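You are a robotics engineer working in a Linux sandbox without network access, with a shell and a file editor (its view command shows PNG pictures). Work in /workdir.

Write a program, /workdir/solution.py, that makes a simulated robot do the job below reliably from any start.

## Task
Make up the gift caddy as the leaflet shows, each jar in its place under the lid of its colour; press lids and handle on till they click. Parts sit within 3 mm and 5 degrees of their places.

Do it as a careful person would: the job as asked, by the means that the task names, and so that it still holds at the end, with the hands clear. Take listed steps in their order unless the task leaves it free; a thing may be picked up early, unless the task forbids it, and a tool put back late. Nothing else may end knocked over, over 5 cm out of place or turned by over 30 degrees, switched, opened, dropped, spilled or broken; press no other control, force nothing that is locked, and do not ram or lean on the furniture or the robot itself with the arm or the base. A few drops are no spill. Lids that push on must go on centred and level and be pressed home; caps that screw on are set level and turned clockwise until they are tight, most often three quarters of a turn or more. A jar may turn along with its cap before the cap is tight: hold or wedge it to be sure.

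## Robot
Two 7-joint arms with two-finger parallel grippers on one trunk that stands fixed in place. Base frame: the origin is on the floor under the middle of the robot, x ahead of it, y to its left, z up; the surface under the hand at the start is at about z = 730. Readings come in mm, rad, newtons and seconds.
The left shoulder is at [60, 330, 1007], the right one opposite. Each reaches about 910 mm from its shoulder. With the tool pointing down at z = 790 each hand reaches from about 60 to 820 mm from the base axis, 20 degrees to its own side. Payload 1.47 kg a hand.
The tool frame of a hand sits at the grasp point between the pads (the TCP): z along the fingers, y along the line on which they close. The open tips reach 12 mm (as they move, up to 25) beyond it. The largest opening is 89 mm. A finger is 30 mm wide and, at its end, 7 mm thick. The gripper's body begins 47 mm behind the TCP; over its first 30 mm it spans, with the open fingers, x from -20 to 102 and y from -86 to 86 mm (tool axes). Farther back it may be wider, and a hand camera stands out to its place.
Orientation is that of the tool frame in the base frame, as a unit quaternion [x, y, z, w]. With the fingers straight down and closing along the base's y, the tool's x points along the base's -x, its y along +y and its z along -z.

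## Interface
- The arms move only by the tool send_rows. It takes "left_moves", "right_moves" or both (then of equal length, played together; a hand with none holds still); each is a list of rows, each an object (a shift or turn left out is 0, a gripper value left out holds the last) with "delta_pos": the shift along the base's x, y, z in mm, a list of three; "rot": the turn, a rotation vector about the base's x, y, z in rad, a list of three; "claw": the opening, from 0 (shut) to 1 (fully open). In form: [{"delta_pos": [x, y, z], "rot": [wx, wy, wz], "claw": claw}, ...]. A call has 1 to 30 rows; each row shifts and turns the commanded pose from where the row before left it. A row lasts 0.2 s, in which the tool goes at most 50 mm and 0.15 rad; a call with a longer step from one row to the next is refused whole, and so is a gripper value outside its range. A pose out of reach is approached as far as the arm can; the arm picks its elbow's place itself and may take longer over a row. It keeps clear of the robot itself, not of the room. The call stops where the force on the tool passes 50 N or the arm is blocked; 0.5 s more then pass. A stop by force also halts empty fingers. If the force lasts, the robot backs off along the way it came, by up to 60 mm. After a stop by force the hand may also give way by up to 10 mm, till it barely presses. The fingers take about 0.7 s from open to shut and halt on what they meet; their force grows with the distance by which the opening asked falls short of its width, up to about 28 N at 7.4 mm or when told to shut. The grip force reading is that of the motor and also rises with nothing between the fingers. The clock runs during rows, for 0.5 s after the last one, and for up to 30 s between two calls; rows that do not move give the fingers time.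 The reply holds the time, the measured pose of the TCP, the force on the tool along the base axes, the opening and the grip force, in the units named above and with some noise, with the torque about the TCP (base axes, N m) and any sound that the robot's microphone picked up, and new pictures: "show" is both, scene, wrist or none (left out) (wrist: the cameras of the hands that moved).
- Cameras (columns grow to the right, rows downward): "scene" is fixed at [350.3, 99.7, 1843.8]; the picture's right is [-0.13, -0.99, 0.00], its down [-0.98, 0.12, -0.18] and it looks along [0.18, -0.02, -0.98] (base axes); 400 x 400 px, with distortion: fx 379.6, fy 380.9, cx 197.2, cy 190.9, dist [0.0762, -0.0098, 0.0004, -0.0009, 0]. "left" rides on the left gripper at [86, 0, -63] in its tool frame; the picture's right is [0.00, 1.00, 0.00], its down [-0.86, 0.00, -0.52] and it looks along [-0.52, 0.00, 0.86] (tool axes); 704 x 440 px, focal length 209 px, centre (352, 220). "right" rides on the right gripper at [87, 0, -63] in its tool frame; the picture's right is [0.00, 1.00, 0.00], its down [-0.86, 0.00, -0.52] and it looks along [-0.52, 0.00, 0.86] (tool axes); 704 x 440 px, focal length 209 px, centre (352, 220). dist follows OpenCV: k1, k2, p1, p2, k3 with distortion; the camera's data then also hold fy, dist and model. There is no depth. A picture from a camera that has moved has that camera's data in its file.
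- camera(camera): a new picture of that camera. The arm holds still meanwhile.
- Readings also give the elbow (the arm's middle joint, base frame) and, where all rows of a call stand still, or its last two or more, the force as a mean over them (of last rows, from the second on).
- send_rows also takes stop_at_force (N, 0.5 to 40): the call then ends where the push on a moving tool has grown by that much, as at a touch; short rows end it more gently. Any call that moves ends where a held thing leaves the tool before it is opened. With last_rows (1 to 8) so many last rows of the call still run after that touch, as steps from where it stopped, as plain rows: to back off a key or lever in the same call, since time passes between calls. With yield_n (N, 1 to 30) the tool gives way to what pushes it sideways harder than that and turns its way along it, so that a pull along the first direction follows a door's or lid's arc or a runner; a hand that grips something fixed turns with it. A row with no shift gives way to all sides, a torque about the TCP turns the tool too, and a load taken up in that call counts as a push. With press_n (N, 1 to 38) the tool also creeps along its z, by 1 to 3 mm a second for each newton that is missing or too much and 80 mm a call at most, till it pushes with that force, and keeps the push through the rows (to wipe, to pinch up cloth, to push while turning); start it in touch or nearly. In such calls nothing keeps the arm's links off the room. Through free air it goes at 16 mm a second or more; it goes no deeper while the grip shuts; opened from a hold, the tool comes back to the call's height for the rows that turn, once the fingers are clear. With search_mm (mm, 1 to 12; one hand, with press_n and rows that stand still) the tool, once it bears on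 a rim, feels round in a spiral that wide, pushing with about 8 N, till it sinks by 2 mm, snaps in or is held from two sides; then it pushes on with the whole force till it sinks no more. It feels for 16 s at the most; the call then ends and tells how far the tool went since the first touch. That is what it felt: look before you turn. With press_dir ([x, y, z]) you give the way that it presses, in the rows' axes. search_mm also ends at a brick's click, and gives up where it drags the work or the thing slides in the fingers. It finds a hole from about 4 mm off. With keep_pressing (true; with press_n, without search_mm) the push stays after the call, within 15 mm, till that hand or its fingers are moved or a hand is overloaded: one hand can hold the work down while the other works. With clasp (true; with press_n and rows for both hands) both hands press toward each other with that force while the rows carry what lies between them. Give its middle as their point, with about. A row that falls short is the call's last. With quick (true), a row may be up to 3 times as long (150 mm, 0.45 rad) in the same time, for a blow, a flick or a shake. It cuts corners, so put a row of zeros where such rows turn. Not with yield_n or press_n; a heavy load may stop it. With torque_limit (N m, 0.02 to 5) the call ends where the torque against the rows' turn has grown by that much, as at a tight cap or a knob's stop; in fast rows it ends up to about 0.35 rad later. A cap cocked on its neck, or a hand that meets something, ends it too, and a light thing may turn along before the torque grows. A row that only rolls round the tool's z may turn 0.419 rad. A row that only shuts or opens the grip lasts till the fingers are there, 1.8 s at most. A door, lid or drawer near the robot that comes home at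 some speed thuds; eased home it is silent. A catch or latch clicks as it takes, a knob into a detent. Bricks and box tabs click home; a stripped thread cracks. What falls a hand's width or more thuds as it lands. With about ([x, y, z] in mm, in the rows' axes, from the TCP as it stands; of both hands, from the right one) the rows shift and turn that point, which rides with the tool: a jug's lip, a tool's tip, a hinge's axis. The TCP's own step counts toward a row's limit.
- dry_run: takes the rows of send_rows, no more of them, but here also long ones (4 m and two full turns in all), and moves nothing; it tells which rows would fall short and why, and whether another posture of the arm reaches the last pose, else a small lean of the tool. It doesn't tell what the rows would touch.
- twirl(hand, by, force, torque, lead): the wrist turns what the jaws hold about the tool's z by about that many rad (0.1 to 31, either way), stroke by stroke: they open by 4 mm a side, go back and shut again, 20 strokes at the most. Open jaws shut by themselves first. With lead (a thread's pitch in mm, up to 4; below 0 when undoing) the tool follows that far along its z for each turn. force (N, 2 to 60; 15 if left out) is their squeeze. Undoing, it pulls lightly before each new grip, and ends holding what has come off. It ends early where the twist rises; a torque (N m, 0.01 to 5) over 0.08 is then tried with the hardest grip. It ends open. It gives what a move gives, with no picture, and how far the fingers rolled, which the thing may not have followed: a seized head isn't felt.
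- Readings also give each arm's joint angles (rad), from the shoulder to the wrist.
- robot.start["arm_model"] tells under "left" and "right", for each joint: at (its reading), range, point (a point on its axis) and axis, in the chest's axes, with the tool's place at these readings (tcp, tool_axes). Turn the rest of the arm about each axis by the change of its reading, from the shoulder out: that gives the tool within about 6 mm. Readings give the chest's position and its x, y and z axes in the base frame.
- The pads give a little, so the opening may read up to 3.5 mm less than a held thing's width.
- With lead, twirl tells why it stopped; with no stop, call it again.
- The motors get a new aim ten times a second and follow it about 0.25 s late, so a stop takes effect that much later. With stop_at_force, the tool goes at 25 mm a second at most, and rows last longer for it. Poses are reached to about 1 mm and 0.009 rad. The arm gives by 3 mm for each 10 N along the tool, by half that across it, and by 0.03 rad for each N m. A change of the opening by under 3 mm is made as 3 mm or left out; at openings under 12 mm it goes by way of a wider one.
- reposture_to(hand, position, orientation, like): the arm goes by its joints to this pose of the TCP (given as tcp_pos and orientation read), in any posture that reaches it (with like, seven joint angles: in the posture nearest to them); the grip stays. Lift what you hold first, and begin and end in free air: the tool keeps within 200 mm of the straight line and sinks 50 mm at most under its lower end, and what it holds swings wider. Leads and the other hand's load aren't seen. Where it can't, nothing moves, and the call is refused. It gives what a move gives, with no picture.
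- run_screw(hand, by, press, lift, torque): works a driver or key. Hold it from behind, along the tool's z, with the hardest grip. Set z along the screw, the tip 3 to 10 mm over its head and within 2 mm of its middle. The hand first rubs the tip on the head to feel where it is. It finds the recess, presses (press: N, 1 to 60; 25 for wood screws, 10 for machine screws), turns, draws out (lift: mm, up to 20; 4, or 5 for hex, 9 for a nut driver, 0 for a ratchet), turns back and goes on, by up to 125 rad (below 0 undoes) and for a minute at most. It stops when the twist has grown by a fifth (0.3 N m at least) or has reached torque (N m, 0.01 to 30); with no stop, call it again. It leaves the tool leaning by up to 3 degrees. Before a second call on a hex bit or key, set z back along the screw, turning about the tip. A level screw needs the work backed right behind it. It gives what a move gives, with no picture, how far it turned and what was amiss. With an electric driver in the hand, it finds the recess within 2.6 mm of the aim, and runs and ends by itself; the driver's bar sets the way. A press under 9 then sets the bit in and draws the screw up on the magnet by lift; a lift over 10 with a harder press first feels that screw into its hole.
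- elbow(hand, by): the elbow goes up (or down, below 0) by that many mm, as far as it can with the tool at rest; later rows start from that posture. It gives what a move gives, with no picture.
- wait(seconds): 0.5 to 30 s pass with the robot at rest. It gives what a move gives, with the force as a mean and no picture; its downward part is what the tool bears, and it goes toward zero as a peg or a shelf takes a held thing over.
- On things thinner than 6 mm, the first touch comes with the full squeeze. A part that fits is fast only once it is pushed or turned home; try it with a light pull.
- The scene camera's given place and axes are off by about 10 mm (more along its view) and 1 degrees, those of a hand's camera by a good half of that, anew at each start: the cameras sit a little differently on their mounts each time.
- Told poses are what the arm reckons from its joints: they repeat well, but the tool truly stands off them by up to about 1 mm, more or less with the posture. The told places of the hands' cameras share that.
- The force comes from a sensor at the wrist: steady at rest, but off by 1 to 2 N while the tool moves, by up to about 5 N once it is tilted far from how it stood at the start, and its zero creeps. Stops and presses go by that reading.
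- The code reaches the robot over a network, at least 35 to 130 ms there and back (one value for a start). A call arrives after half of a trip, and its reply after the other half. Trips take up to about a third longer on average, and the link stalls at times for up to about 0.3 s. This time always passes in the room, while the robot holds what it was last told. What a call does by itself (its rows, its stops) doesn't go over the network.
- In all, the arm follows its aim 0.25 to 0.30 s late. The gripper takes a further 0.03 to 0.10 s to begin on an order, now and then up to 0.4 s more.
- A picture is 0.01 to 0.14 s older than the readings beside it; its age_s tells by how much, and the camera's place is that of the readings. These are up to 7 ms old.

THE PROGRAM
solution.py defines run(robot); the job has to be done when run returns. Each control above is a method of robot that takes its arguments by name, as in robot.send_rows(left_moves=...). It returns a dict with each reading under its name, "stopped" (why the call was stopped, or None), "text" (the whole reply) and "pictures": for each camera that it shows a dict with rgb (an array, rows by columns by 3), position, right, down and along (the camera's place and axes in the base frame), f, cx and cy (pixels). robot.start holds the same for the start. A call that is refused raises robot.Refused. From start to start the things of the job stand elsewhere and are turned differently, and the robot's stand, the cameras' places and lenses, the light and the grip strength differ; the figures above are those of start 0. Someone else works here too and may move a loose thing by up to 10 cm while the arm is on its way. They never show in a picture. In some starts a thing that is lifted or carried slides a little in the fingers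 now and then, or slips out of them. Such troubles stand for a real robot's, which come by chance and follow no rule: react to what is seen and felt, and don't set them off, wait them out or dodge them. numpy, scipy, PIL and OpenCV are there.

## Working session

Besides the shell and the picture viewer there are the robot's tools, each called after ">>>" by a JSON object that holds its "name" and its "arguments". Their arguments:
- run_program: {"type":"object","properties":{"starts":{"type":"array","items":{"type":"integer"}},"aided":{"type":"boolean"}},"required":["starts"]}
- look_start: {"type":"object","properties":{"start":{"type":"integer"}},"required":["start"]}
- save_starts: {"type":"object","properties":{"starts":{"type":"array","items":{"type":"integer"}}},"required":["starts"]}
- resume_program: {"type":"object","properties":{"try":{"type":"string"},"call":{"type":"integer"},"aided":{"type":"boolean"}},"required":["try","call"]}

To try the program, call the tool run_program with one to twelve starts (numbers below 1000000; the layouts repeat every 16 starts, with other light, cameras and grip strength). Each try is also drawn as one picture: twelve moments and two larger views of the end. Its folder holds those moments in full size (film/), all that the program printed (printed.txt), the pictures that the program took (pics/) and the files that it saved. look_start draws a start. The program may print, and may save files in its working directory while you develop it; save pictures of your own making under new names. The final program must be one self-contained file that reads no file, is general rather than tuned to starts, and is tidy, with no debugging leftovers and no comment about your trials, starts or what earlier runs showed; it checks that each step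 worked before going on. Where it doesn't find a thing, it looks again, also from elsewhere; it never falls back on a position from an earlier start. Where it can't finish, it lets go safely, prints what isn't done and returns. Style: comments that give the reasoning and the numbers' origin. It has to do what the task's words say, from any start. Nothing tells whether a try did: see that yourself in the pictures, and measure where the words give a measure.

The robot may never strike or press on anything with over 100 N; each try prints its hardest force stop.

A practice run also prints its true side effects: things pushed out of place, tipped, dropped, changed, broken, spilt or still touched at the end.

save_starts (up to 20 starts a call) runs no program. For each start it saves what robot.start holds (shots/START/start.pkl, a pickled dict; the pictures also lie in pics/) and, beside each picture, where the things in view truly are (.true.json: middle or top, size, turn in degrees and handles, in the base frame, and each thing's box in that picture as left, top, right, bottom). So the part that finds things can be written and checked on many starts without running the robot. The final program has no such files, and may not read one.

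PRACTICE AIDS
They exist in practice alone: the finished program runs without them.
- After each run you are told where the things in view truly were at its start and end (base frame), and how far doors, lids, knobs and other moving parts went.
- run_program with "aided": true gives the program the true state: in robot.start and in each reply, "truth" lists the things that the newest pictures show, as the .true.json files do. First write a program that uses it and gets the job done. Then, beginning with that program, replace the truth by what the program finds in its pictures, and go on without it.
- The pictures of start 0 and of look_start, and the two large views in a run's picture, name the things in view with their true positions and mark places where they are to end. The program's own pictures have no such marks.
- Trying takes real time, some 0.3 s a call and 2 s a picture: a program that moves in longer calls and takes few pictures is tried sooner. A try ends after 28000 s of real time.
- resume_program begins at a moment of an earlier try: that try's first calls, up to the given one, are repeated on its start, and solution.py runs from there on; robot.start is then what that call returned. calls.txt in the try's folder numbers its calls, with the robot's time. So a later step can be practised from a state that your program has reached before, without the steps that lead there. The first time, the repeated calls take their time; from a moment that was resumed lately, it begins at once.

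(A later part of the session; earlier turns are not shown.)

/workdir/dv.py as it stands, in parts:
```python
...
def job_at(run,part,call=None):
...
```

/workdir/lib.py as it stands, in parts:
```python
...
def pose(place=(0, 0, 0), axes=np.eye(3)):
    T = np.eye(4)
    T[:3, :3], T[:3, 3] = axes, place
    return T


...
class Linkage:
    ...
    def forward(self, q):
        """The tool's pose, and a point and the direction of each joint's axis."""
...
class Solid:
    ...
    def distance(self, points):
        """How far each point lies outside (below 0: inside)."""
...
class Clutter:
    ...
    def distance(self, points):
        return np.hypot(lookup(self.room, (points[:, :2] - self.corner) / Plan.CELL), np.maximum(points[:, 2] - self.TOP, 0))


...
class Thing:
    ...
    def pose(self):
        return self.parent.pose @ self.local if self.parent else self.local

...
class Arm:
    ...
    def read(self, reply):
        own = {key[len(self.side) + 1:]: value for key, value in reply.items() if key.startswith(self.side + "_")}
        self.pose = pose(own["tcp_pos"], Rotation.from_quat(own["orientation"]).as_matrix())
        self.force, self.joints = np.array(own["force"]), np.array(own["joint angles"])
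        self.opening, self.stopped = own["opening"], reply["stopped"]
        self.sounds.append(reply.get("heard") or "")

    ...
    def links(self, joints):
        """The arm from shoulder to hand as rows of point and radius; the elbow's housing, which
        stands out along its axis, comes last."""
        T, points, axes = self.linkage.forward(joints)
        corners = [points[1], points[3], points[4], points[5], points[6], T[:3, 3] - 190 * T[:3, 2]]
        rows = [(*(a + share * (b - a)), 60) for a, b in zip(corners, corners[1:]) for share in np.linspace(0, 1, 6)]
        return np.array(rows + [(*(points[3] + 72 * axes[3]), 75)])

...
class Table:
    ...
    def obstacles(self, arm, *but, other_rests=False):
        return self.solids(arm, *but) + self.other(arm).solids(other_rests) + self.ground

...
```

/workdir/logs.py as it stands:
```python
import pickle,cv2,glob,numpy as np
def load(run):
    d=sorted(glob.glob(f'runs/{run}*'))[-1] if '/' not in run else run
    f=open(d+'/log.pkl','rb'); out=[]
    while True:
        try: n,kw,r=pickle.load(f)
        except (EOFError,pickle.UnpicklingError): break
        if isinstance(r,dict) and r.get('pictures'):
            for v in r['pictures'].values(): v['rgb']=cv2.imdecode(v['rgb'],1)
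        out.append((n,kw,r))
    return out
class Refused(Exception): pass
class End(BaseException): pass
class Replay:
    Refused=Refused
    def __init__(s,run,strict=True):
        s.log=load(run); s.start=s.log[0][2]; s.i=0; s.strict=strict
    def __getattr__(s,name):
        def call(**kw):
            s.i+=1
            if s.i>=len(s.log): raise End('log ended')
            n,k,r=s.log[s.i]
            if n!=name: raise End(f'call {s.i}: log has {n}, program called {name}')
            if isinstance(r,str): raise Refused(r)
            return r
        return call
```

>>> {"name": "run_program", "arguments": {"starts": [2,0,4,6,9,10,11,12,13,14,15,3], "aided": true}}

```text
start 2: the program ran to its end; ended at 790 s after 402 calls; force stops 0; side effects: none; picture: runs/017_start2/film.png
truly, at the start (base frame, mm): gift caddy middle [728.0, 65.0, 753.0], turned 77.0 degrees; long divider middle [590.0, 30.0, 754.0], turned -90.0 degrees; short divider middle [510.0, 30.0, 754.0], turned -90.0 degrees; short divider middle [550.0, 30.0, 754.0], turned -90.0 degrees; red cracker jar middle [443.0, 281.0, 765.0], turned 153.0 degrees; yellow cracker jar middle [681.0, 279.0, 765.0], turned 38.0 degrees; green cracker jar middle [388.0, 385.0, 765.0], turned 70.0 degrees; pink cracker jar middle [383.0, 114.0, 765.0], turned 168.0 degrees; blue cracker jar middle [567.0, 217.0, 765.0], turned 82.0 degrees; orange cracker jar middle [567.0, 388.0, 765.0], turned 28.0 degrees; gift card middle [810.0, 275.0, 768.0], turned -90.0 degrees; red jar lid middle [620.0, -411.0, 737.0], turned -90.0 degrees; yellow jar lid middle [348.0, -103.0, 737.0], turned -143.0 degrees; green jar lid middle [724.0, -396.0, 737.0], turned -96.0 degrees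; pink jar lid middle [840.0, -275.0, 737.0], turned -7.0 degrees; blue jar lid middle [801.0, -164.0, 737.0], turned 121.0 degrees
truly, at the end (base frame, mm): gift caddy middle [702.0, 69.0, 753.0], turned -98.0 degrees; long divider middle [706.0, 68.0, 756.0], turned -98.0 degrees; short divider middle [701.0, 33.0, 756.0], turned -8.0 degrees; short divider middle [711.0, 104.0, 756.0], turned -8.0 degrees; red cracker jar middle [752.0, 135.0, 771.0], turned 153.0 degrees; yellow cracker jar middle [741.0, 64.0, 771.0], turned -7.0 degrees; green cracker jar middle [731.0, -7.0, 771.0], turned 70.0 degrees; pink cracker jar middle [680.0, 143.0, 771.0], turned -176.0 degrees; blue cracker jar middle [670.0, 74.0, 771.0], turned 36.0 degrees; orange cracker jar middle [660.0, 3.0, 771.0], turned -17.0 degrees; gift card middle [628.0, 81.0, 768.0], turned -98.0 degrees; red jar lid middle [752.0, 135.0, 803.0], turned -3.0 degrees; yellow jar lid middle [741.0, 64.0, 803.0], turned -142.0 degrees; green jar lid middle [731.0, -7.0, 803.0], turned 39.0 degrees; pink jar lid middle [680.0, 143.0, 803.0], turned 68.0 degrees; blue jar lid middle [670.0, 74.0, 803.0], turned 135.0 degrees
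206 t440 TROUBLE the red lid has been moved
206 t440 find again red lid
402 t790 cpu 66

start 0: the program ran to its end; ended at 632 s after 325 calls; force stops 0; side effects: none; picture: runs/017_start0/film.png
truly, at the start (base frame, mm): gift caddy middle [716.0, 80.0, 753.0], turned -90.0 degrees; long divider middle [590.0, 80.0, 754.0], turned -90.0 degrees; short divider middle [510.0, 80.0, 754.0], turned -90.0 degrees; short divider middle [550.0, 80.0, 754.0], turned -90.0 degrees; red cracker jar middle [742.0, 268.0, 765.0], turned 173.0 degrees; yellow cracker jar middle [538.0, 293.0, 765.0], turned -156.0 degrees; green cracker jar middle [659.0, 391.0, 765.0], turned 43.0 degrees; pink cracker jar middle [633.0, 262.0, 765.0], turned 178.0 degrees; blue cracker jar middle [431.0, 234.0, 765.0], turned -166.0 degrees; orange cracker jar middle [491.0, 425.0, 765.0], turned -156.0 degrees; gift card middle [810.0, 325.0, 768.0], turned -90.0 degrees; red jar lid middle [449.0, -240.0, 737.0], turned -152.0 degrees; yellow jar lid middle [844.0, -209.0, 737.0], turned 31.0 degrees; green jar lid middle [594.0, -104.0, 737.0], turned -96.0 degrees; pink jar lid middle [408.0, -28.0, 737.0], turned 45.0 degrees; blue jar lid middle [723.0, -121.0, 737.0], turned -73.0 degrees
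truly, at the end (base frame, mm): gift caddy middle [712.0, 82.0, 753.0], turned -90.0 degrees; long divider middle [717.0, 81.0, 756.0], turned -90.0 degrees; short divider middle [717.0, 46.0, 756.0], turned 0.0 degrees; short divider middle [717.0, 118.0, 756.0], turned -1.0 degrees; red cracker jar middle [754.0, 154.0, 771.0], turned 172.0 degrees; yellow cracker jar middle [752.0, 82.0, 771.0], turned 166.0 degrees; green cracker jar middle [753.0, 9.0, 771.0], turned -7.0 degrees; pink cracker jar middle [682.0, 155.0, 771.0], turned 177.0 degrees; blue cracker jar middle [680.0, 81.0, 771.0], turned 164.0 degrees; orange cracker jar middle [680.0, 10.0, 771.0], turned 143.0 degrees; gift card middle [638.0, 82.0, 768.0], turned -90.0 degrees; red jar lid middle [754.0, 154.0, 803.0], turned -123.0 degrees; yellow jar lid middle [752.0, 82.0, 803.0], turned 75.0 degrees; green jar lid middle [753.0, 9.0, 803.0], turned -97.0 degrees; pink jar lid middle [682.0, 155.0, 803.0], turned 44.0 degrees; blue jar lid middle [680.0, 81.0, 803.0], turned -42.0 degrees
325 t632 cpu 46

start 4: the program ran to its end; ended at 659 s after 329 calls; force stops 0; side effects: none; picture: runs/017_start4/film.png
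truly, at the start (base frame, mm): gift caddy middle [720.0, 28.0, 753.0], turned -90.0 degrees; long divider middle [590.0, 30.0, 754.0], turned -90.0 degrees; short divider middle [510.0, 30.0, 754.0], turned -90.0 degrees; short divider middle [550.0, 30.0, 754.0], turned -90.0 degrees; red cracker jar middle [747.0, 245.0, 765.0], turned 90.0 degrees; yellow cracker jar middle [650.0, 224.0, 765.0], turned -166.0 degrees; green cracker jar middle [694.0, 361.0, 765.0], turned 23.0 degrees; pink cracker jar middle [420.0, 126.0, 765.0], turned -140.0 degrees; blue cracker jar middle [603.0, 333.0, 765.0], turned 117.0 degrees; orange cracker jar middle [457.0, 234.0, 765.0], turned 142.0 degrees; gift card middle [810.0, 275.0, 768.0], turned -90.0 degrees; red jar lid middle [429.0, 14.0, 737.0], turned 160.0 degrees; yellow jar lid middle [760.0, -206.0, 737.0], turned -22.0 degrees; green jar lid middle [516.0, -142.0, 737.0], turned -119.0 degrees; pink jar lid middle [341.0, -133.0, 737.0], turned -175.0 degrees; blue jar lid middle [672.0, -172.0, 737.0], turned 78.0 degrees
truly, at the end (base frame, mm): gift caddy middle [716.0, 30.0, 753.0], turned -90.0 degrees; long divider middle [720.0, 30.0, 756.0], turned -90.0 degrees; short divider middle [720.0, -6.0, 756.0], turned 180.0 degrees; short divider middle [721.0, 66.0, 756.0], turned -1.0 degrees; red cracker jar middle [756.0, 101.0, 771.0], turned 89.0 degrees; yellow cracker jar middle [757.0, 30.0, 771.0], turned 179.0 degrees; green cracker jar middle [755.0, -43.0, 771.0], turned -21.0 degrees; pink cracker jar middle [685.0, 102.0, 771.0], turned -125.0 degrees; blue cracker jar middle [684.0, 30.0, 771.0], turned 73.0 degrees; orange cracker jar middle [684.0, -42.0, 771.0], turned 141.0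 degrees; gift card middle [641.0, 32.0, 768.0], turned -90.0 degrees; red jar lid middle [756.0, 101.0, 803.0], turned 160.0 degrees; yellow jar lid middle [757.0, 30.0, 803.0], turned 7.0 degrees; green jar lid middle [755.0, -43.0, 803.0], turned -104.0 degrees; pink jar lid middle [685.0, 102.0, 803.0], turned -159.0 degrees; blue jar lid middle [684.0, 30.0, 803.0], turned 107.0 degrees
329 t658 cpu 46

start 6: the program ran to its end; ended at 296 s after 132 calls; force stops 0; side effects: none; picture: runs/017_start6/film.png
truly, at the start (base frame, mm): gift caddy middle [735.0, 73.0, 753.0], turned -101.0 degrees; long divider middle [590.0, 80.0, 754.0], turned -90.0 degrees; short divider middle [510.0, 80.0, 754.0], turned -90.0 degrees; short divider middle [550.0, 80.0, 754.0], turned -90.0 degrees; red cracker jar middle [744.0, 431.0, 765.0], turned 136.0 degrees; yellow cracker jar middle [444.0, 419.0, 765.0], turned -30.0 degrees; green cracker jar middle [928.0, 368.0, 765.0], turned -70.0 degrees; pink cracker jar middle [446.0, 277.0, 765.0], turned 62.0 degrees; blue cracker jar middle [685.0, 289.0, 765.0], turned -120.0 degrees; orange cracker jar middle [538.0, 451.0, 765.0], turned -163.0 degrees; gift card middle [810.0, 325.0, 768.0], turned -90.0 degrees; red jar lid middle [723.0, -157.0, 737.0], turned 45.0 degrees; yellow jar lid middle [359.0, -149.0, 737.0], turned -102.0 degrees; green jar lid middle [381.0, 89.0, 737.0], turned -79.0 degrees; pink jar lid middle [499.0, -214.0, 737.0], turned 156.0 degrees; blue jar lid middle [593.0, -172.0, 737.0], turned 49.0 degrees
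truly, at the end (base frame, mm): gift caddy middle [730.0, 71.0, 753.0], turned -101.0 degrees; long divider middle [735.0, 71.0, 756.0], turned -101.0 degrees; short divider middle [728.0, 35.0, 756.0], turned -10.0 degrees; short divider middle [741.0, 106.0, 756.0], turned -11.0 degrees; red cracker jar middle [782.0, 135.0, 771.0], turned 122.0 degrees; yellow cracker jar middle [770.0, 64.0, 771.0], turned -75.0 degrees; green cracker jar middle [928.0, 368.0, 765.0], turned -70.0 degrees; blue cracker jar middle [685.0, 289.0, 765.0], turned -120.0 degrees; orange cracker jar middle [538.0, 451.0, 765.0], turned -163.0 degrees; gift card middle [810.0, 325.0, 768.0], turned -90.0 degrees; red jar lid middle [723.0, -157.0, 737.0], turned 45.0 degrees; yellow jar lid middle [359.0, -149.0, 737.0], turned -102.0 degrees; green jar lid middle [381.0, 89.0, 737.0], turned -79.0 degrees; pink jar lid middle [499.0, -214.0, 737.0], turned 156.0 degrees; blue jar lid middle [593.0, -172.0, 737.0], turned 49.0 degrees; orange jar lid middle [485.0, -89.0, 737.0], turned -31.0 degrees
71 t150 TROUBLE the first short divider doesn't go into its slot
129 t262 TROUBLE no hand can take the green jar to its place
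129 t262 TROUBLE no hand can take the green jar to its place
129 t262 TROUBLE no hand can take the green jar to its place
129 t262 TROUBLE no hand can take the green jar to its place
129 t262 TROUBLE no hand can take the green jar to its place
129 t262 TROUBLE no hand can take the green jar to its place
Stopped: no hand can take the green jar to its place. Not in place: green jar, pink jar, blue jar, orange jar, red lid, yellow lid, green lid, pink lid, blue lid, orange lid, card, handle.
132 t296 cpu 100

start 9: the program ran to its end; ended at 646 s after 345 calls; force stops 0; side effects: none; picture: runs/017_start9/film.png
truly, at the start (base frame, mm): gift caddy middle [737.0, 179.0, 753.0], turned -97.0 degrees; long divider middle [590.0, 180.0, 754.0], turned -90.0 degrees; short divider middle [510.0, 180.0, 754.0], turned -90.0 degrees; short divider middle [550.0, 180.0, 754.0], turned -90.0 degrees; red cracker jar middle [397.0, 261.0, 765.0], turned 0.0 degrees; yellow cracker jar middle [710.0, 534.0, 765.0], turned 124.0 degrees; green cracker jar middle [859.0, 512.0, 765.0], turned 79.0 degrees; pink cracker jar middle [577.0, 481.0, 765.0], turned 89.0 degrees; blue cracker jar middle [520.0, 363.0, 765.0], turned -21.0 degrees; orange cracker jar middle [689.0, 382.0, 765.0], turned -6.0 degrees; gift card middle [810.0, 425.0, 768.0], turned -90.0 degrees; red jar lid middle [563.0, -35.0, 737.0], turned 126.0 degrees; yellow jar lid middle [827.0, -58.0, 737.0], turned 18.0 degrees; green jar lid middle [537.0, 58.0, 737.0], turned -107.0 degrees; pink jar lid middle [370.0, 106.0, 737.0], turned 13.0 degrees; blue jar lid middle [695.0, -24.0, 737.0], turned -94.0 degrees
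truly, at the end (base frame, mm): gift caddy middle [733.0, 181.0, 753.0], turned -97.0 degrees; long divider middle [737.0, 181.0, 756.0], turned -97.0 degrees; short divider middle [733.0, 145.0, 756.0], turned -7.0 degrees; short divider middle [742.0, 216.0, 756.0], turned -7.0 degrees; red cracker jar middle [782.0, 249.0, 771.0], turned -31.0 degrees; yellow cracker jar middle [773.0, 177.0, 771.0], turned 64.0 degrees; green cracker jar middle [764.0, 105.0, 771.0], turned 79.0 degrees; pink cracker jar middle [710.0, 257.0, 771.0], turned 73.0 degrees; blue cracker jar middle [701.0, 185.0, 771.0], turned -65.0 degrees; orange cracker jar middle [693.0, 113.0, 771.0], turned -55.0 degrees; gift card middle [659.0, 190.0, 768.0], turned -96.0 degrees; red jar lid middle [782.0, 249.0, 803.0], turned 154.0 degrees; yellow jar lid middle [773.0, 177.0, 803.0], turned -11.0 degrees; green jar lid middle [764.0, 105.0, 803.0], turned -107.0 degrees; pink jar lid middle [710.0, 257.0, 803.0], turned 12.0 degrees; blue jar lid middle [701.0, 185.0, 803.0], turned -124.0 degrees
344 t646    REFUSED reposture_to it found no way there; nothing moved
345 t646 cpu 53

start 10: the program ran to its end; ended at 808 s after 420 calls; force stops 0; side effects: none; picture: runs/017_start10/film.png
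truly, at the start (base frame, mm): gift caddy middle [716.0, 80.0, 753.0], turned -90.0 degrees; long divider middle [590.0, 80.0, 754.0], turned -90.0 degrees; short divider middle [510.0, 80.0, 754.0], turned -90.0 degrees; short divider middle [550.0, 80.0, 754.0], turned -90.0 degrees; red cracker jar middle [738.0, 269.0, 765.0], turned -142.0 degrees; yellow cracker jar middle [705.0, 433.0, 765.0], turned -54.0 degrees; green cracker jar middle [882.0, 439.0, 765.0], turned 31.0 degrees; pink cracker jar middle [548.0, 372.0, 765.0], turned 120.0 degrees; blue cracker jar middle [451.0, 433.0, 765.0], turned 26.0 degrees; orange cracker jar middle [382.0, 155.0, 765.0], turned 13.0 degrees; gift card middle [810.0, 325.0, 768.0], turned -90.0 degrees; red jar lid middle [407.0, -86.0, 737.0], turned -165.0 degrees; yellow jar lid middle [753.0, -155.0, 737.0], turned 104.0 degrees; green jar lid middle [434.0, 6.0, 737.0], turned -84.0 degrees; pink jar lid middle [655.0, -119.0, 737.0], turned -88.0 degrees; blue jar lid middle [555.0, -162.0, 737.0], turned -159.0 degrees
truly, at the end (base frame, mm): gift caddy middle [714.0, 85.0, 753.0], turned -90.0 degrees; long divider middle [718.0, 84.0, 756.0], turned -90.0 degrees; short divider middle [718.0, 49.0, 756.0], turned 0.0 degrees; short divider middle [718.0, 121.0, 756.0], turned -1.0 degrees; red cracker jar middle [754.0, 157.0, 771.0], turned -141.0 degrees; yellow cracker jar middle [754.0, 84.0, 771.0], turned -100.0 degrees; green cracker jar middle [752.0, 13.0, 771.0], turned 31.0 degrees; pink cracker jar middle [682.0, 158.0, 771.0], turned 106.0 degrees; orange cracker jar middle [681.0, 13.0, 771.0], turned -2.0 degrees; gift card middle [637.0, 85.0, 768.0], turned -90.0 degrees; red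 jar lid middle [754.0, 157.0, 803.0], turned -165.0 degrees; yellow jar lid middle [754.0, 84.0, 803.0], turned 133.0 degrees; green jar lid middle [752.0, 13.0, 803.0], turned -83.0 degrees; pink jar lid middle [682.0, 158.0, 803.0], turned -87.0 degrees; blue jar lid middle [682.0, 85.0, 803.0], turned -158.0 degrees; orange jar lid middle [681.0, 13.0, 803.0], turned -48.0 degrees
347 t657    [stop] stopped in row 1 (right hand): the arm was blocked; the commanded pose is now the measured one
358 t666    [stop] stopped in row 1 (right hand): the arm was blocked; the commanded pose is now the measured one
364 t672 TROUBLE the handle didn't click
378 t705 TROUBLE the caddy has been moved
379 t706 find again caddy
387 t728 TROUBLE can't find the caddy
388 t730 find again caddy
396 t751 TROUBLE can't find the caddy
397 t752 find again caddy
403 t771 TROUBLE can't find the caddy
404 t773 find again caddy
412 t794 TROUBLE can't find the caddy
Stopped: can't find the caddy. Not in place: handle.
420 t808 cpu 71

start 11: the program ran to its end; ended at 614 s after 303 calls; force stops 0; side effects: none; picture: runs/017_start11/film.png
truly, at the start (base frame, mm): gift caddy middle [725.0, 120.0, 753.0], turned -80.0 degrees; long divider middle [590.0, 130.0, 754.0], turned -90.0 degrees; short divider middle [510.0, 130.0, 754.0], turned -90.0 degrees; short divider middle [550.0, 130.0, 754.0], turned -90.0 degrees; red cracker jar middle [553.0, 287.0, 765.0], turned 68.0 degrees; yellow cracker jar middle [423.0, 244.0, 765.0], turned 3.0 degrees; green cracker jar middle [787.0, 517.0, 765.0], turned 150.0 degrees; pink cracker jar middle [604.0, 466.0, 765.0], turned 106.0 degrees; blue cracker jar middle [562.0, 382.0, 765.0], turned -111.0 degrees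; orange cracker jar middle [382.0, 350.0, 765.0], turned -29.0 degrees; gift card middle [810.0, 375.0, 768.0], turned -90.0 degrees; red jar lid middle [561.0, -161.0, 737.0], turned -93.0 degrees; yellow jar lid middle [564.0, -70.0, 737.0], turned 153.0 degrees; green jar lid middle [378.0, -108.0, 737.0], turned -171.0 degrees; pink jar lid middle [419.0, 106.0, 737.0], turned 166.0 degrees; blue jar lid middle [843.0, -91.0, 737.0], turned 175.0 degrees
truly, at the end (base frame, mm): gift caddy middle [721.0, 121.0, 753.0], turned -79.0 degrees; long divider middle [725.0, 123.0, 756.0], turned -79.0 degrees; short divider middle [732.0, 87.0, 756.0], turned 10.0 degrees; short divider middle [719.0, 158.0, 756.0], turned 10.0 degrees; red cracker jar middle [748.0, 200.0, 771.0], turned 64.0 degrees; yellow cracker jar middle [760.0, 130.0, 771.0], turned -13.0 degrees; green cracker jar middle [773.0, 59.0, 771.0], turned 78.0 degrees; pink cracker jar middle [678.0, 186.0, 771.0], turned 77.0 degrees; blue cracker jar middle [688.0, 116.0, 771.0], turned -137.0 degrees; orange cracker jar middle [704.0, 46.0, 771.0], turned -28.0 degrees; gift card middle [648.0, 107.0, 768.0], turned -79.0 degrees; red jar lid middle [748.0, 200.0, 803.0], turned -63.0 degrees; yellow jar lid middle [760.0, 130.0, 803.0], turned 153.0 degrees; green jar lid middle [773.0, 59.0, 803.0], turned -156.0 degrees; pink jar lid middle [678.0, 186.0, 803.0], turned 168.0 degrees; blue jar lid middle [688.0, 116.0, 803.0], turned -140.0 degrees
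300 t578 TROUBLE no hand can take the handle to its place
300 t578 TROUBLE no hand can take the handle to its place
300 t578 TROUBLE no hand can take the handle to its place
300 t578 TROUBLE no hand can take the handle to its place
300 t578 TROUBLE no hand can take the handle to its place
300 t578 TROUBLE no hand can take the handle to its place
Stopped: no hand can take the handle to its place. Not in place: handle.
303 t614 cpu 125

start 12: the program ran to its end; ended at 427 s after 202 calls; force stops 0; side effects: none; picture: runs/017_start12/film.png
truly, at the start (base frame, mm): gift caddy middle [733.0, 85.0, 753.0], turned -96.0 degrees; long divider middle [590.0, 80.0, 754.0], turned -90.0 degrees; short divider middle [510.0, 80.0, 754.0], turned -90.0 degrees; short divider middle [550.0, 80.0, 754.0], turned -90.0 degrees; red cracker jar middle [712.0, 303.0, 765.0], turned -167.0 degrees; yellow cracker jar middle [450.0, 312.0, 765.0], turned -145.0 degrees; green cracker jar middle [784.0, 411.0, 765.0], turned 126.0 degrees; pink cracker jar middle [530.0, 210.0, 765.0], turned 67.0 degrees; blue cracker jar middle [574.0, 298.0, 765.0], turned -85.0 degrees; orange cracker jar middle [621.0, 405.0, 765.0], turned -119.0 degrees; gift card middle [810.0, 325.0, 768.0], turned -90.0 degrees; red jar lid middle [372.0, 31.0, 737.0], turned 52.0 degrees; yellow jar lid middle [737.0, -133.0, 737.0], turned 112.0 degrees; green jar lid middle [563.0, -89.0, 737.0], turned -108.0 degrees; pink jar lid middle [433.0, -116.0, 737.0], turned -53.0 degrees; blue jar lid middle [645.0, -146.0, 737.0], turned -91.0 degrees
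truly, at the end (base frame, mm): gift caddy middle [732.0, 87.0, 753.0], turned -96.0 degrees; long divider middle [736.0, 87.0, 756.0], turned -96.0 degrees; short divider middle [732.0, 51.0, 756.0], turned -6.0 degrees; short divider middle [740.0, 123.0, 756.0], turned -6.0 degrees; red cracker jar middle [780.0, 155.0, 771.0], turned 178.0 degrees; yellow cracker jar middle [772.0, 82.0, 771.0], turned 169.0 degrees; green cracker jar middle [764.0, 12.0, 771.0], turned 99.0 degrees; pink cracker jar middle [709.0, 161.0, 771.0], turned 51.0 degrees; blue cracker jar middle [700.0, 90.0, 771.0], turned -131.0 degrees; orange cracker jar middle [693.0, 18.0, 771.0], turned -165.0 degrees; gift card middle [810.0, 325.0, 768.0], turned -90.0 degrees; red jar lid middle [780.0, 155.0, 803.0], turned 83.0 degrees; yellow jar lid middle [738.0, -135.0, 737.0], turned 112.0 degrees; green jar lid middle [563.0, -89.0, 737.0], turned -108.0 degrees; pink jar lid middle [433.0, -116.0, 737.0], turned -53.0 degrees; blue jar lid middle [645.0, -146.0, 737.0], turned -91.0 degrees
191 t394 TROUBLE the yellow lid can't be brought to its place
192 t398 TROUBLE the yellow lid can't be brought to its place
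193 t402 TROUBLE the yellow lid can't be brought to its place
194 t407 TROUBLE the yellow lid can't be brought to its place
195 t410 TROUBLE the yellow lid can't be brought to its place
196 t414 TROUBLE the yellow lid can't be brought to its place
Stopped: the yellow lid can't be brought to its place. Not in place: yellow lid, green lid, pink lid, blue lid, orange lid, card, handle.
202 t427 cpu 50

start 13: the program ran to its end; ended at 752 s after 372 calls; force stops 0; side effects: none; picture: runs/017_start13/film.png
truly, at the start (base frame, mm): gift caddy middle [738.0, 155.0, 753.0], turned -97.0 degrees; long divider middle [590.0, 130.0, 754.0], turned -90.0 degrees; short divider middle [510.0, 130.0, 754.0], turned -90.0 degrees; short divider middle [550.0, 130.0, 754.0], turned -90.0 degrees; red cracker jar middle [746.0, 390.0, 765.0], turned -150.0 degrees; yellow cracker jar middle [653.0, 508.0, 765.0], turned -56.0 degrees; green cracker jar middle [893.0, 452.0, 765.0], turned 14.0 degrees; pink cracker jar middle [495.0, 448.0, 765.0], turned 44.0 degrees; blue cracker jar middle [658.0, 350.0, 765.0], turned 74.0 degrees; orange cracker jar middle [452.0, 248.0, 765.0], turned -175.0 degrees; gift card middle [810.0, 375.0, 768.0], turned -90.0 degrees; red jar lid middle [717.0, -40.0, 737.0], turned 14.0 degrees; yellow jar lid middle [783.0, -158.0, 737.0], turned 165.0 degrees; green jar lid middle [612.0, -153.0, 737.0], turned -109.0 degrees; pink jar lid middle [386.0, -52.0, 737.0], turned 114.0 degrees; blue jar lid middle [600.0, -311.0, 737.0], turned -88.0 degrees
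truly, at the end (base frame, mm): gift caddy middle [734.0, 157.0, 753.0], turned -97.0 degrees; long divider middle [738.0, 156.0, 756.0], turned -97.0 degrees; short divider middle [734.0, 120.0, 756.0], turned -7.0 degrees; short divider middle [743.0, 191.0, 756.0], turned -7.0 degrees; red cracker jar middle [783.0, 224.0, 771.0], turned -150.0 degrees; yellow cracker jar middle [773.0, 151.0, 771.0], turned -117.0 degrees; green cracker jar middle [766.0, 78.0, 771.0], turned 28.0 degrees; pink cracker jar middle [709.0, 230.0, 771.0], turned 29.0 degrees; blue cracker jar middle [703.0, 162.0, 771.0], turned 29.0 degrees; orange cracker jar middle [694.0, 89.0, 771.0], turned 154.0 degrees; gift card middle [659.0, 166.0, 768.0], turned -97.0 degrees; red jar lid middle [783.0, 224.0, 803.0], turned 43.0 degrees; yellow jar lid middle [773.0, 151.0, 803.0], turned -136.0 degrees; green jar lid middle [766.0, 78.0, 803.0], turned -81.0 degrees; pink jar lid middle [709.0, 230.0, 803.0], turned 113.0 degrees; blue jar lid middle [703.0, 162.0, 803.0], turned 1.0 degrees
372 t752 cpu 74

start 14: the program ran to its end; ended at 539 s after 282 calls; force stops 0; side effects: none; picture: runs/017_start14/film.png
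truly, at the start (base frame, mm): gift caddy middle [733.0, 122.0, 753.0], turned -105.0 degrees; long divider middle [590.0, 80.0, 754.0], turned -90.0 degrees; short divider middle [510.0, 80.0, 754.0], turned -90.0 degrees; short divider middle [550.0, 80.0, 754.0], turned -90.0 degrees; red cracker jar middle [573.0, 292.0, 765.0], turned 87.0 degrees; yellow cracker jar middle [536.0, 431.0, 765.0], turned -161.0 degrees; green cracker jar middle [754.0, 421.0, 765.0], turned 136.0 degrees; pink cracker jar middle [411.0, 224.0, 765.0], turned 113.0 degrees; blue cracker jar middle [656.0, 367.0, 765.0], turned 68.0 degrees; orange cracker jar middle [445.0, 325.0, 765.0], turned 159.0 degrees; gift card middle [810.0, 325.0, 768.0], turned -90.0 degrees; red jar lid middle [396.0, -126.0, 737.0], turned -172.0 degrees; yellow jar lid middle [721.0, -210.0, 737.0], turned -84.0 degrees; green jar lid middle [426.0, 43.0, 737.0], turned 0.0 degrees; pink jar lid middle [781.0, -112.0, 737.0], turned -133.0 degrees; blue jar lid middle [885.0, -198.0, 737.0], turned -55.0 degrees
truly, at the end (base frame, mm): gift caddy middle [729.0, 120.0, 753.0], turned -105.0 degrees; long divider middle [734.0, 119.0, 756.0], turned -105.0 degrees; short divider middle [725.0, 84.0, 756.0], turned -15.0 degrees; short divider middle [743.0, 154.0, 756.0], turned -15.0 degrees; red cracker jar middle [786.0, 179.0, 771.0], turned 73.0 degrees; yellow cracker jar middle [767.0, 110.0, 771.0], turned 124.0 degrees; green cracker jar middle [750.0, 40.0, 771.0], turned 137.0 degrees; pink cracker jar middle [715.0, 198.0, 771.0], turned 113.0 degrees; blue cracker jar middle [698.0, 128.0, 771.0], turned 98.0 degrees; orange cracker jar middle [680.0, 58.0, 771.0], turned -172.0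 degrees; gift card middle [810.0, 325.0, 768.0], turned -90.0 degrees; red jar lid middle [786.0, 179.0, 803.0], turned -142.0 degrees; yellow jar lid middle [767.0, 110.0, 803.0], turned -24.0 degrees; green jar lid middle [750.0, 40.0, 803.0], turned -16.0 degrees; pink jar lid middle [715.0, 198.0, 803.0], turned -103.0 degrees; blue jar lid middle [887.0, -173.0, 737.0], turned -56.0 degrees
254 t497 TROUBLE the fingers missed the blue lid
258 t504 TROUBLE the blue lid has been moved
258 t504 find again blue lid
267 t519    [stop] stopped in row 7 (right hand): the arm was blocked (forearm on something outside); the commanded pose is now the measured one
268 t519 TROUBLE the fingers missed the blue lid
271 t524    [stop] stopped in row 7 (right hand): the arm was blocked (forearm on something outside); the commanded pose is now the measured one
272 t525 TROUBLE the fingers missed the blue lid
275 t530    [stop] stopped in row 7 (right hand): the arm was blocked (forearm on something outside); the commanded pose is now the measured one
276 t530 TROUBLE the fingers missed the blue lid
279 t535    [stop] stopped in row 6 (right hand): the arm was blocked (forearm on something outside); the commanded pose is now the measured one
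280 t536    [stop] stopped in row 1 (right hand): the arm was blocked; the commanded pose is now the measured one
280 t536 TROUBLE the fingers missed the blue lid
Stopped: the fingers missed the blue lid. Not in place: blue lid, orange lid, card, handle.
282 t539 cpu 44

start 15: the program ran to its end; ended at 438 s after 210 calls; force stops 0; side effects: none; picture: runs/017_start15/film.png
truly, at the start (base frame, mm): gift caddy middle [697.0, 50.0, 753.0], turned -90.0 degrees; long divider middle [590.0, 30.0, 754.0], turned -90.0 degrees; short divider middle [510.0, 30.0, 754.0], turned -90.0 degrees; short divider middle [550.0, 30.0, 754.0], turned -90.0 degrees; red cracker jar middle [725.0, 356.0, 765.0], turned -51.0 degrees; yellow cracker jar middle [590.0, 410.0, 765.0], turned -143.0 degrees; green cracker jar middle [333.0, 291.0, 765.0], turned 134.0 degrees; pink cracker jar middle [397.0, 136.0, 765.0], turned -106.0 degrees; blue cracker jar middle [645.0, 248.0, 765.0], turned 46.0 degrees; orange cracker jar middle [491.0, 215.0, 765.0], turned 22.0 degrees; gift card middle [810.0, 275.0, 768.0], turned -90.0 degrees; red jar lid middle [639.0, -143.0, 737.0], turned 11.0 degrees; yellow jar lid middle [532.0, -262.0, 737.0], turned 164.0 degrees; green jar lid middle [397.0, 38.0, 737.0], turned -62.0 degrees; pink jar lid middle [631.0, -269.0, 737.0], turned 82.0 degrees; blue jar lid middle [775.0, -161.0, 737.0], turned 121.0 degrees
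truly, at the end (base frame, mm): gift caddy middle [695.0, 53.0, 753.0], turned -89.0 degrees; long divider middle [699.0, 53.0, 756.0], turned -89.0 degrees; short divider middle [700.0, 17.0, 756.0], turned -179.0 degrees; short divider middle [699.0, 88.0, 756.0], turned 0.0 degrees; red cracker jar middle [734.0, 125.0, 771.0], turned -68.0 degrees; yellow cracker jar middle [734.0, 52.0, 771.0], turned -141.0 degrees; green cracker jar middle [735.0, -19.0, 771.0], turned -166.0 degrees; pink cracker jar middle [663.0, 125.0, 771.0], turned -91.0 degrees; blue cracker jar middle [663.0, 52.0, 771.0], turned 16.0 degrees; orange cracker jar middle [664.0, -20.0, 771.0], turned 22.0 degrees; gift card middle [810.0, 275.0, 768.0], turned -90.0 degrees; red jar lid middle [734.0, 125.0, 803.0], turned 10.0 degrees; yellow jar lid middle [532.0, -262.0, 737.0], turned 164.0 degrees; green jar lid middle [397.0, 38.0, 737.0], turned -62.0 degrees; pink jar lid middle [631.0, -269.0, 737.0], turned 82.0 degrees; blue jar lid middle [775.0, -161.0, 737.0], turned 121.0 degrees
194 t419 TROUBLE the yellow lid has been moved
194 t419 find again yellow lid
199 t425 TROUBLE can't find the yellow lid
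199 t425 find again yellow lid
202 t428 TROUBLE can't find the yellow lid
202 t428 find again yellow lid
204 t431 TROUBLE can't find the yellow lid
204 t431 find again yellow lid
206 t433 TROUBLE can't find the yellow lid
206 t433 find again yellow lid
208 t435 TROUBLE can't find the yellow lid
Stopped: can't find the yellow lid. Not in place: yellow lid, green lid, pink lid, blue lid, orange lid, card, handle.
210 t438 cpu 37

start 3: the program ran to its end; ended at 673 s after 352 calls; force stops 0; side effects: none; picture: runs/017_start3/film.png
truly, at the start (base frame, mm): gift caddy middle [713.0, 96.0, 753.0], turned -91.0 degrees; long divider middle [590.0, 80.0, 754.0], turned -90.0 degrees; short divider middle [510.0, 80.0, 754.0], turned -90.0 degrees; short divider middle [550.0, 80.0, 754.0], turned -90.0 degrees; red cracker jar middle [891.0, 326.0, 765.0], turned 104.0 degrees; yellow cracker jar middle [447.0, 117.0, 765.0], turned -30.0 degrees; green cracker jar middle [578.0, 252.0, 765.0], turned -165.0 degrees; pink cracker jar middle [475.0, 241.0, 765.0], turned -175.0 degrees; blue cracker jar middle [713.0, 400.0, 765.0], turned -92.0 degrees; orange cracker jar middle [486.0, 381.0, 765.0], turned -46.0 degrees; gift card middle [810.0, 325.0, 768.0], turned -90.0 degrees; red jar lid middle [353.0, -148.0, 737.0], turned 5.0 degrees; yellow jar lid middle [455.0, -99.0, 737.0], turned -161.0 degrees; green jar lid middle [428.0, 24.0, 737.0], turned -127.0 degrees; pink jar lid middle [640.0, -353.0, 737.0], turned -21.0 degrees; blue jar lid middle [614.0, -119.0, 737.0], turned -86.0 degrees
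truly, at the end (base frame, mm): gift caddy middle [711.0, 99.0, 753.0], turned -92.0 degrees; long divider middle [715.0, 98.0, 756.0], turned -92.0 degrees; short divider middle [714.0, 62.0, 756.0], turned -1.0 degrees; short divider middle [716.0, 134.0, 756.0], turned -2.0 degrees; red cracker jar middle [753.0, 169.0, 771.0], turned 87.0 degrees; yellow cracker jar middle [750.0, 97.0, 771.0], turned -45.0 degrees; green cracker jar middle [749.0, 24.0, 771.0], turned 165.0 degrees; pink cracker jar middle [681.0, 171.0, 771.0], turned -175.0 degrees; blue cracker jar middle [678.0, 99.0, 771.0], turned -138.0 degrees; orange cracker jar middle [677.0, 27.0, 771.0], turned -92.0 degrees; gift card middle [636.0, 100.0, 768.0], turned -92.0 degrees; red jar lid middle [753.0, 169.0, 803.0], turned 20.0 degrees; yellow jar lid middle [750.0, 97.0, 803.0], turned -161.0 degrees; green jar lid middle [749.0, 24.0, 803.0], turned -124.0 degrees; pink jar lid middle [681.0, 171.0, 803.0], turned 99.0 degrees; blue jar lid middle [678.0, 99.0, 803.0], turned -87.0 degrees
352 t673 cpu 56
```

```bash
cd /workdir && echo "--15"; grep -A12 "yellow lid: " runs/017_start15/dbg.txt | head -24 | cut -c1-150; grep "^ *[0-9]* *[0-9]* \[(" runs/017_start15/dbg.txt | cut -c1-200; echo "--10"; grep -A42 "handle: " runs/017_start10/dbg.txt | head -48| cut -c1-130; echo "--14"; grep -A16 "blue lid: " runs/017_start14/dbg.txt | head -20| cut -c1-150; echo "--12"; grep -A4 "yellow lid: " runs/017_start12/dbg.txt | head -6| cut -c1-150
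```

```text
--15
189   409 yellow lid: left cost 10.9 tilt 30 x -5 yaw 30 -> -45
194   419   fit yellow lid: 0.09 [-6.  1.  0.] [ 0.  0.  0.]  ERR [  52.9  680.     0. ]
194   419 TROUBLE the yellow lid has been moved
194   419 find again yellow lid
199   425 TROUBLE can't find the yellow lid
199   425 find again yellow lid
202   428 TROUBLE can't find the yellow lid
202   428 find again yellow lid
204   431 TROUBLE can't find the yellow lid
204   431 find again yellow lid
206   433 TROUBLE can't find the yellow lid
206   433 find again yellow lid
208   435 TROUBLE can't find the yellow lid
210   438 cpu 37
 33    67 [('red', 724, 357), ('yellow', 589, 410), ('green', 334, 292), ('pink', 397, 136), ('blue', 644, 249), ('orange', 491, 215)]
 33    67 [('red', 640, -143), ('yellow', 591, 417), ('green', 398, 39), ('pink', 632, -268), ('blue', 777, -161), ('orange', 451, -91)]
--10
306   593 handle: right cost 15.2 tilt 55 x -42 yaw -0 -> 89
312   606   fit handle: 0.58 [-1.7  0.5  0. ] [ 0.  0.  0.]
314   610   gripped 16.1 [-0.3 -0.  -0.1] [ 0.7  0.3 -0.3]
317   618   in hand 0.79 1.0 0.2 1.4
320   625   fit handle: 0.64 [ 0.   2.2  1.4] [-1.2  0.  -0. ]
320   625   fit handle: 0.74 [-0.5 -0.3 -0.2] [-0.1  0.2  0.1]
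320   625   fit caddy: 0.80 [-0.1  0.2  0. ] [ 0.  0. -0.]  ERR [ 0.1  1.6 -0. ]
323   631    [heard] snap
323   631   lowered [-0.5  0.9  3.1] [ 0.7  2.9 -0.7] True
324   632    press [ 0.2  2.5  3.2] [ 0.  0.  0.] 
325   632    press [-0.2  1.3  7.6] [ 0.   0.  -0.2] 
326   633    press [  1.2   2.8  10.8] [ 0.  -0.1 -0.2] 
327   634    press [  0.8   1.9  15. ] [ 0.  -0.1 -0.4] 
328   635    press [-0.1  1.2 18.4] [ 0.  -0.1 -0.5] 
329   636    press [-1.9  0.2 21.7] [ 0.  -0.1 -0.7] 
330   637    press [  0.4   1.2  25.6] [-0.1 -0.1 -0.8] 
335   646   tips on [ 0.8  0.8  3. ] [ 0.3  0.4  1.8]
336   647    press [-1.  -0.5  5.1] [ 0.  -0.1 -0.1] 
337   648    press [ 0.4  0.9  8.8] [-0.1 -0.2 -0.1] 
338   649    press [  1.1   0.6  12. ] [ 0.  -0.2 -0.2] 
339   650    press [-0.4 -0.5 16.3] [ 0.  -0.2 -0.2] 
340   650    press [-0.5 -0.4 19.5] [ 0.1 -0.2 -0.3] 
341   651    press [  1.3   0.9  23.5] [ 0.1 -0.3 -0.3] 
342   652    press [-0.3 -0.3 26.6] [ 0.1 -0.4 -0.4] 
343   653    press [-2.1 -1.5 30.7] [ 0.3 -0.3 -0.4] 
344   654    press [ 0.3 -0.5 33.4] [ 0.2 -0.4 -0.5] 
345   655    press [ 0.7 -0.6 37.5] [ 0.2 -0.5 -0.5] 
346   656    press [-0.3 -1.5 41. ] [ 0.3 -0.7 -0.4] 
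347   657    [stop] stopped in row 1 (right hand): the arm was blocked; the commanded pose is now the measured one
347   657    press [-1.3 -1.7  3.1] [ 0.9 -0.6  0.1] 
348   658    press [ 1.7  0.5  6.4] [ 0.9 -0.6  0. ] 
349   659    press [ 3.3  0.7  9.5] [ 1.  -0.7 -0.1] 
350   659    press [ 2.  -0.2 13. ] [ 1.  -0.7 -0.2] 
351   660    press [ 2.2 -0.9 17.4] [ 1.1 -0.7 -0.2] 
352   661    press [  4.1   0.4  20.4] [ 0.9 -0.8 -0.3] 
353   662    press [  4.9   0.1  25. ] [ 1.  -0.9 -0.4] 
354   663    press [ 4.  -0.1 28.1] [ 1.1 -0.8 -0.3] 
355   664    press [ 3.8 -1.1 32.4] [ 1.  -0.9 -0.4] 
356   664    press [ 4.4 -1.6 35.7] [ 1.1 -0.8 -0.4] 
357   665    press [ 2.7 -2.8 40.1] [ 0.9 -0.7 -0.7] 
358   666    [stop] stopped in row 1 (right hand): the arm was blocked; the commanded pose is now the measured one
358   666    press [-1.1  0.   3.7] [ 1.  -0.9 -0.4] 
359   667    press [ 0.7 -0.9  6.1] [ 1.2 -0.6 -0.4] 
360   668    press [ 2.5  0.7  9.9] [ 1.  -0.8 -0.5] 
361   669    press [  3.7   0.1  13.3] [ 1.  -0.9 -0.6] 
362   670    press [ 2.6 -0.5 17.5] [ 1.1 -0.8 -0.6] 
364   672 TROUBLE the handle didn't click
364   672 handle: left cost 13.2 tilt 30 x -32 yaw -91 -> -91
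--14
246   482 blue lid: right cost 13.5 tilt 46 x -11 yaw 0 -> 30
250   490   fit blue lid: 0.78 [-0.3 -0.5  0. ] [ 0.  0.  0.]  ERR [ 1.  -0.7  0. ]
252   495   no grip 0.0 None [ -4.1  -4.  -14.5]
254   497 TROUBLE the fingers missed the blue lid
254   497 blue lid: right cost 13.5 tilt 46 x -11 yaw 0 -> 30
258   504   fit blue lid: 0.11 [ 5.9  0.7  0. ] [ 0.  0.  0.]  ERR [  4.9 -25.    0. ]
258   504 TROUBLE the blue lid has been moved
258   504 find again blue lid
263   511   candidate [ 887.  -172.9  730. ] 0.74 True
263   511 blue lid: right cost 13.6 tilt 46 x -11 yaw 15 -> 30
266   517   fit blue lid: 0.79 [ 0.5 -0.6  0. ] [ 0.  0.  0.]  ERR [ 0.4 -0.5  0. ]
267   519    [stop] stopped in row 7 (right hand): the arm was blocked (forearm on something outside); the commanded pose is now the measured one
267   519   no grip 80.0 stopped in row 7 (right hand): the arm was blocked (forearm on something outside); the commanded pose is now the measured one
268   519 TROUBLE the fingers missed the blue lid
268   519 blue lid: right cost 13.7 tilt 46 x -11 yaw 15 -> 30
270   522   fit blue lid: 0.81 [-0.1  0.   0. ] [ 0.  0.  0.]  ERR [ 0.3 -0.4  0. ]
271   524    [stop] stopped in row 7 (right hand): the arm was blocked (forearm on something outside); the commanded pose is now the measured one
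271   524   no grip 80.0 stopped in row 7 (right hand): the arm was blocked (forearm on something outside); the commanded pose is now the measured one
272   525 TROUBLE the fingers missed the blue lid
272   525 blue lid: right cost 13.6 tilt 46 x -11 yaw 15 -> 30
--12
185   378 yellow lid: right cost 12.7 tilt 38 x -8 yaw 15 -> 30
189   390   fit yellow lid: 0.73 [-1.3 -0.2  0. ] [ 0.  0.  0.]  ERR [-0.9 -0.6  0. ]
191   394   gripped 57.5 [ 0.2 -0.   0.3] [ 0.2  0.2  0.3]
191   394 TROUBLE the yellow lid can't be brought to its place
192   398 TROUBLE the yellow lid can't be brought to its place
193   402 TROUBLE the yellow lid can't be brought to its place
```

```bash
cd /workdir && cat > t_tmp.py <<'E'
from dv import *
J,L=job_at('017_start14',13,252); arm=J.arms[1]
for i in (250,251,252,267,271,275):
    arm.read(L[i][2]); ob=J.obstacles(arm); ln=arm.links(arm.joints)
    d=np.array([s.distance(ln[:,:3]) for s in ob]); k,j=np.unravel_index(np.argmin(d-ln[:,3]),d.shape)
    print(i,arm.pose[:3,3],arm.force,arm.joints,'link row',j,ln[j],'dist',d[k,j].round(1),ob[k].T[:3,3],L[i][2]['stopped'] and L[i][2]['stopped'][:30])
print(arm.linkage.forward(arm.joints)[1], arm.linkage.wrist_back, arm.linkage.wrist_aside)
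E
python t_tmp.py | cut -c1-200; ls runs/017_start14/film
```

```text
250 [ 875.  -196.7  802.1] [-0.5 -1.   0.2] [-0.1  1.2  0.4  1.  -1.2  0.3  1. ] link row 19 [ 689.2 -248.4  936.7   60. ] dist 68.4 [ 660.  -289.8  869.5] None
251 [ 878.  -193.2  768.2] [-0.3 -0.8  0.1] [-0.   1.3  0.3  0.9 -1.2  0.3  1. ] link row 11 [ 673.2 -262.6  907.9   60. ] dist 36.4 [ 660.  -289.8  869.5] None
252 [ 879.6 -194.7  772.2] [-0.5 -1.7  2.8] [-0.   1.3  0.3  0.9 -1.3  0.2  1.1] link row 15 [ 674.  -265.   911.2   60. ] dist 38.1 [ 660.  -289.8  869.5] None
267 [ 885.6 -172.8  813.1] [-0.4 -0.9 -0.1] [ 0.1  1.2  0.1  1.1  0.1  0.1 -0.2] link row 11 [ 655.  -215.8  920.5   60. ] dist 79.2 [ 660.  -289.8  869.5] stopped in row 7 (right hand):
271 [ 884.9 -172.8  809.9] [-0.6 -0.6 -0.5] [ 0.1  1.2  0.1  1.1  0.1  0.1 -0.2] link row 11 [ 655.8 -215.6  920.8   60. ] dist 79.6 [ 660.  -289.8  869.5] stopped in row 7 (right hand):
275 [ 884.9 -171.8  810.1] [-1.2 -0.8  0.3] [ 0.1  1.2  0.1  1.1  0.1  0.1 -0.2] link row 11 [ 656.6 -215.3  920.3   60. ] dist 79.5 [ 660.  -289.8  869.5] stopped in row 7 (right hand):
[[  60.1 -329.9 1007.1]
 [  60.1 -329.9 1007.1]
 [ 327.7 -290.9 1119.8]
 [ 347.1 -283.4 1071.5]
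 [ 656.6 -215.3  920.3]
 [ 656.6 -215.3  920.3]
 [ 778.5 -200.   910. ]] 246.84811000192417 75.96531010799944
00_0s.png
01_21s.png
02_45s.png
03_87s.png
04_108s.png
05_142s.png
06_180s.png
07_229s.png
08_288s.png
09_376s.png
10_466s.png
11_539s.png
```

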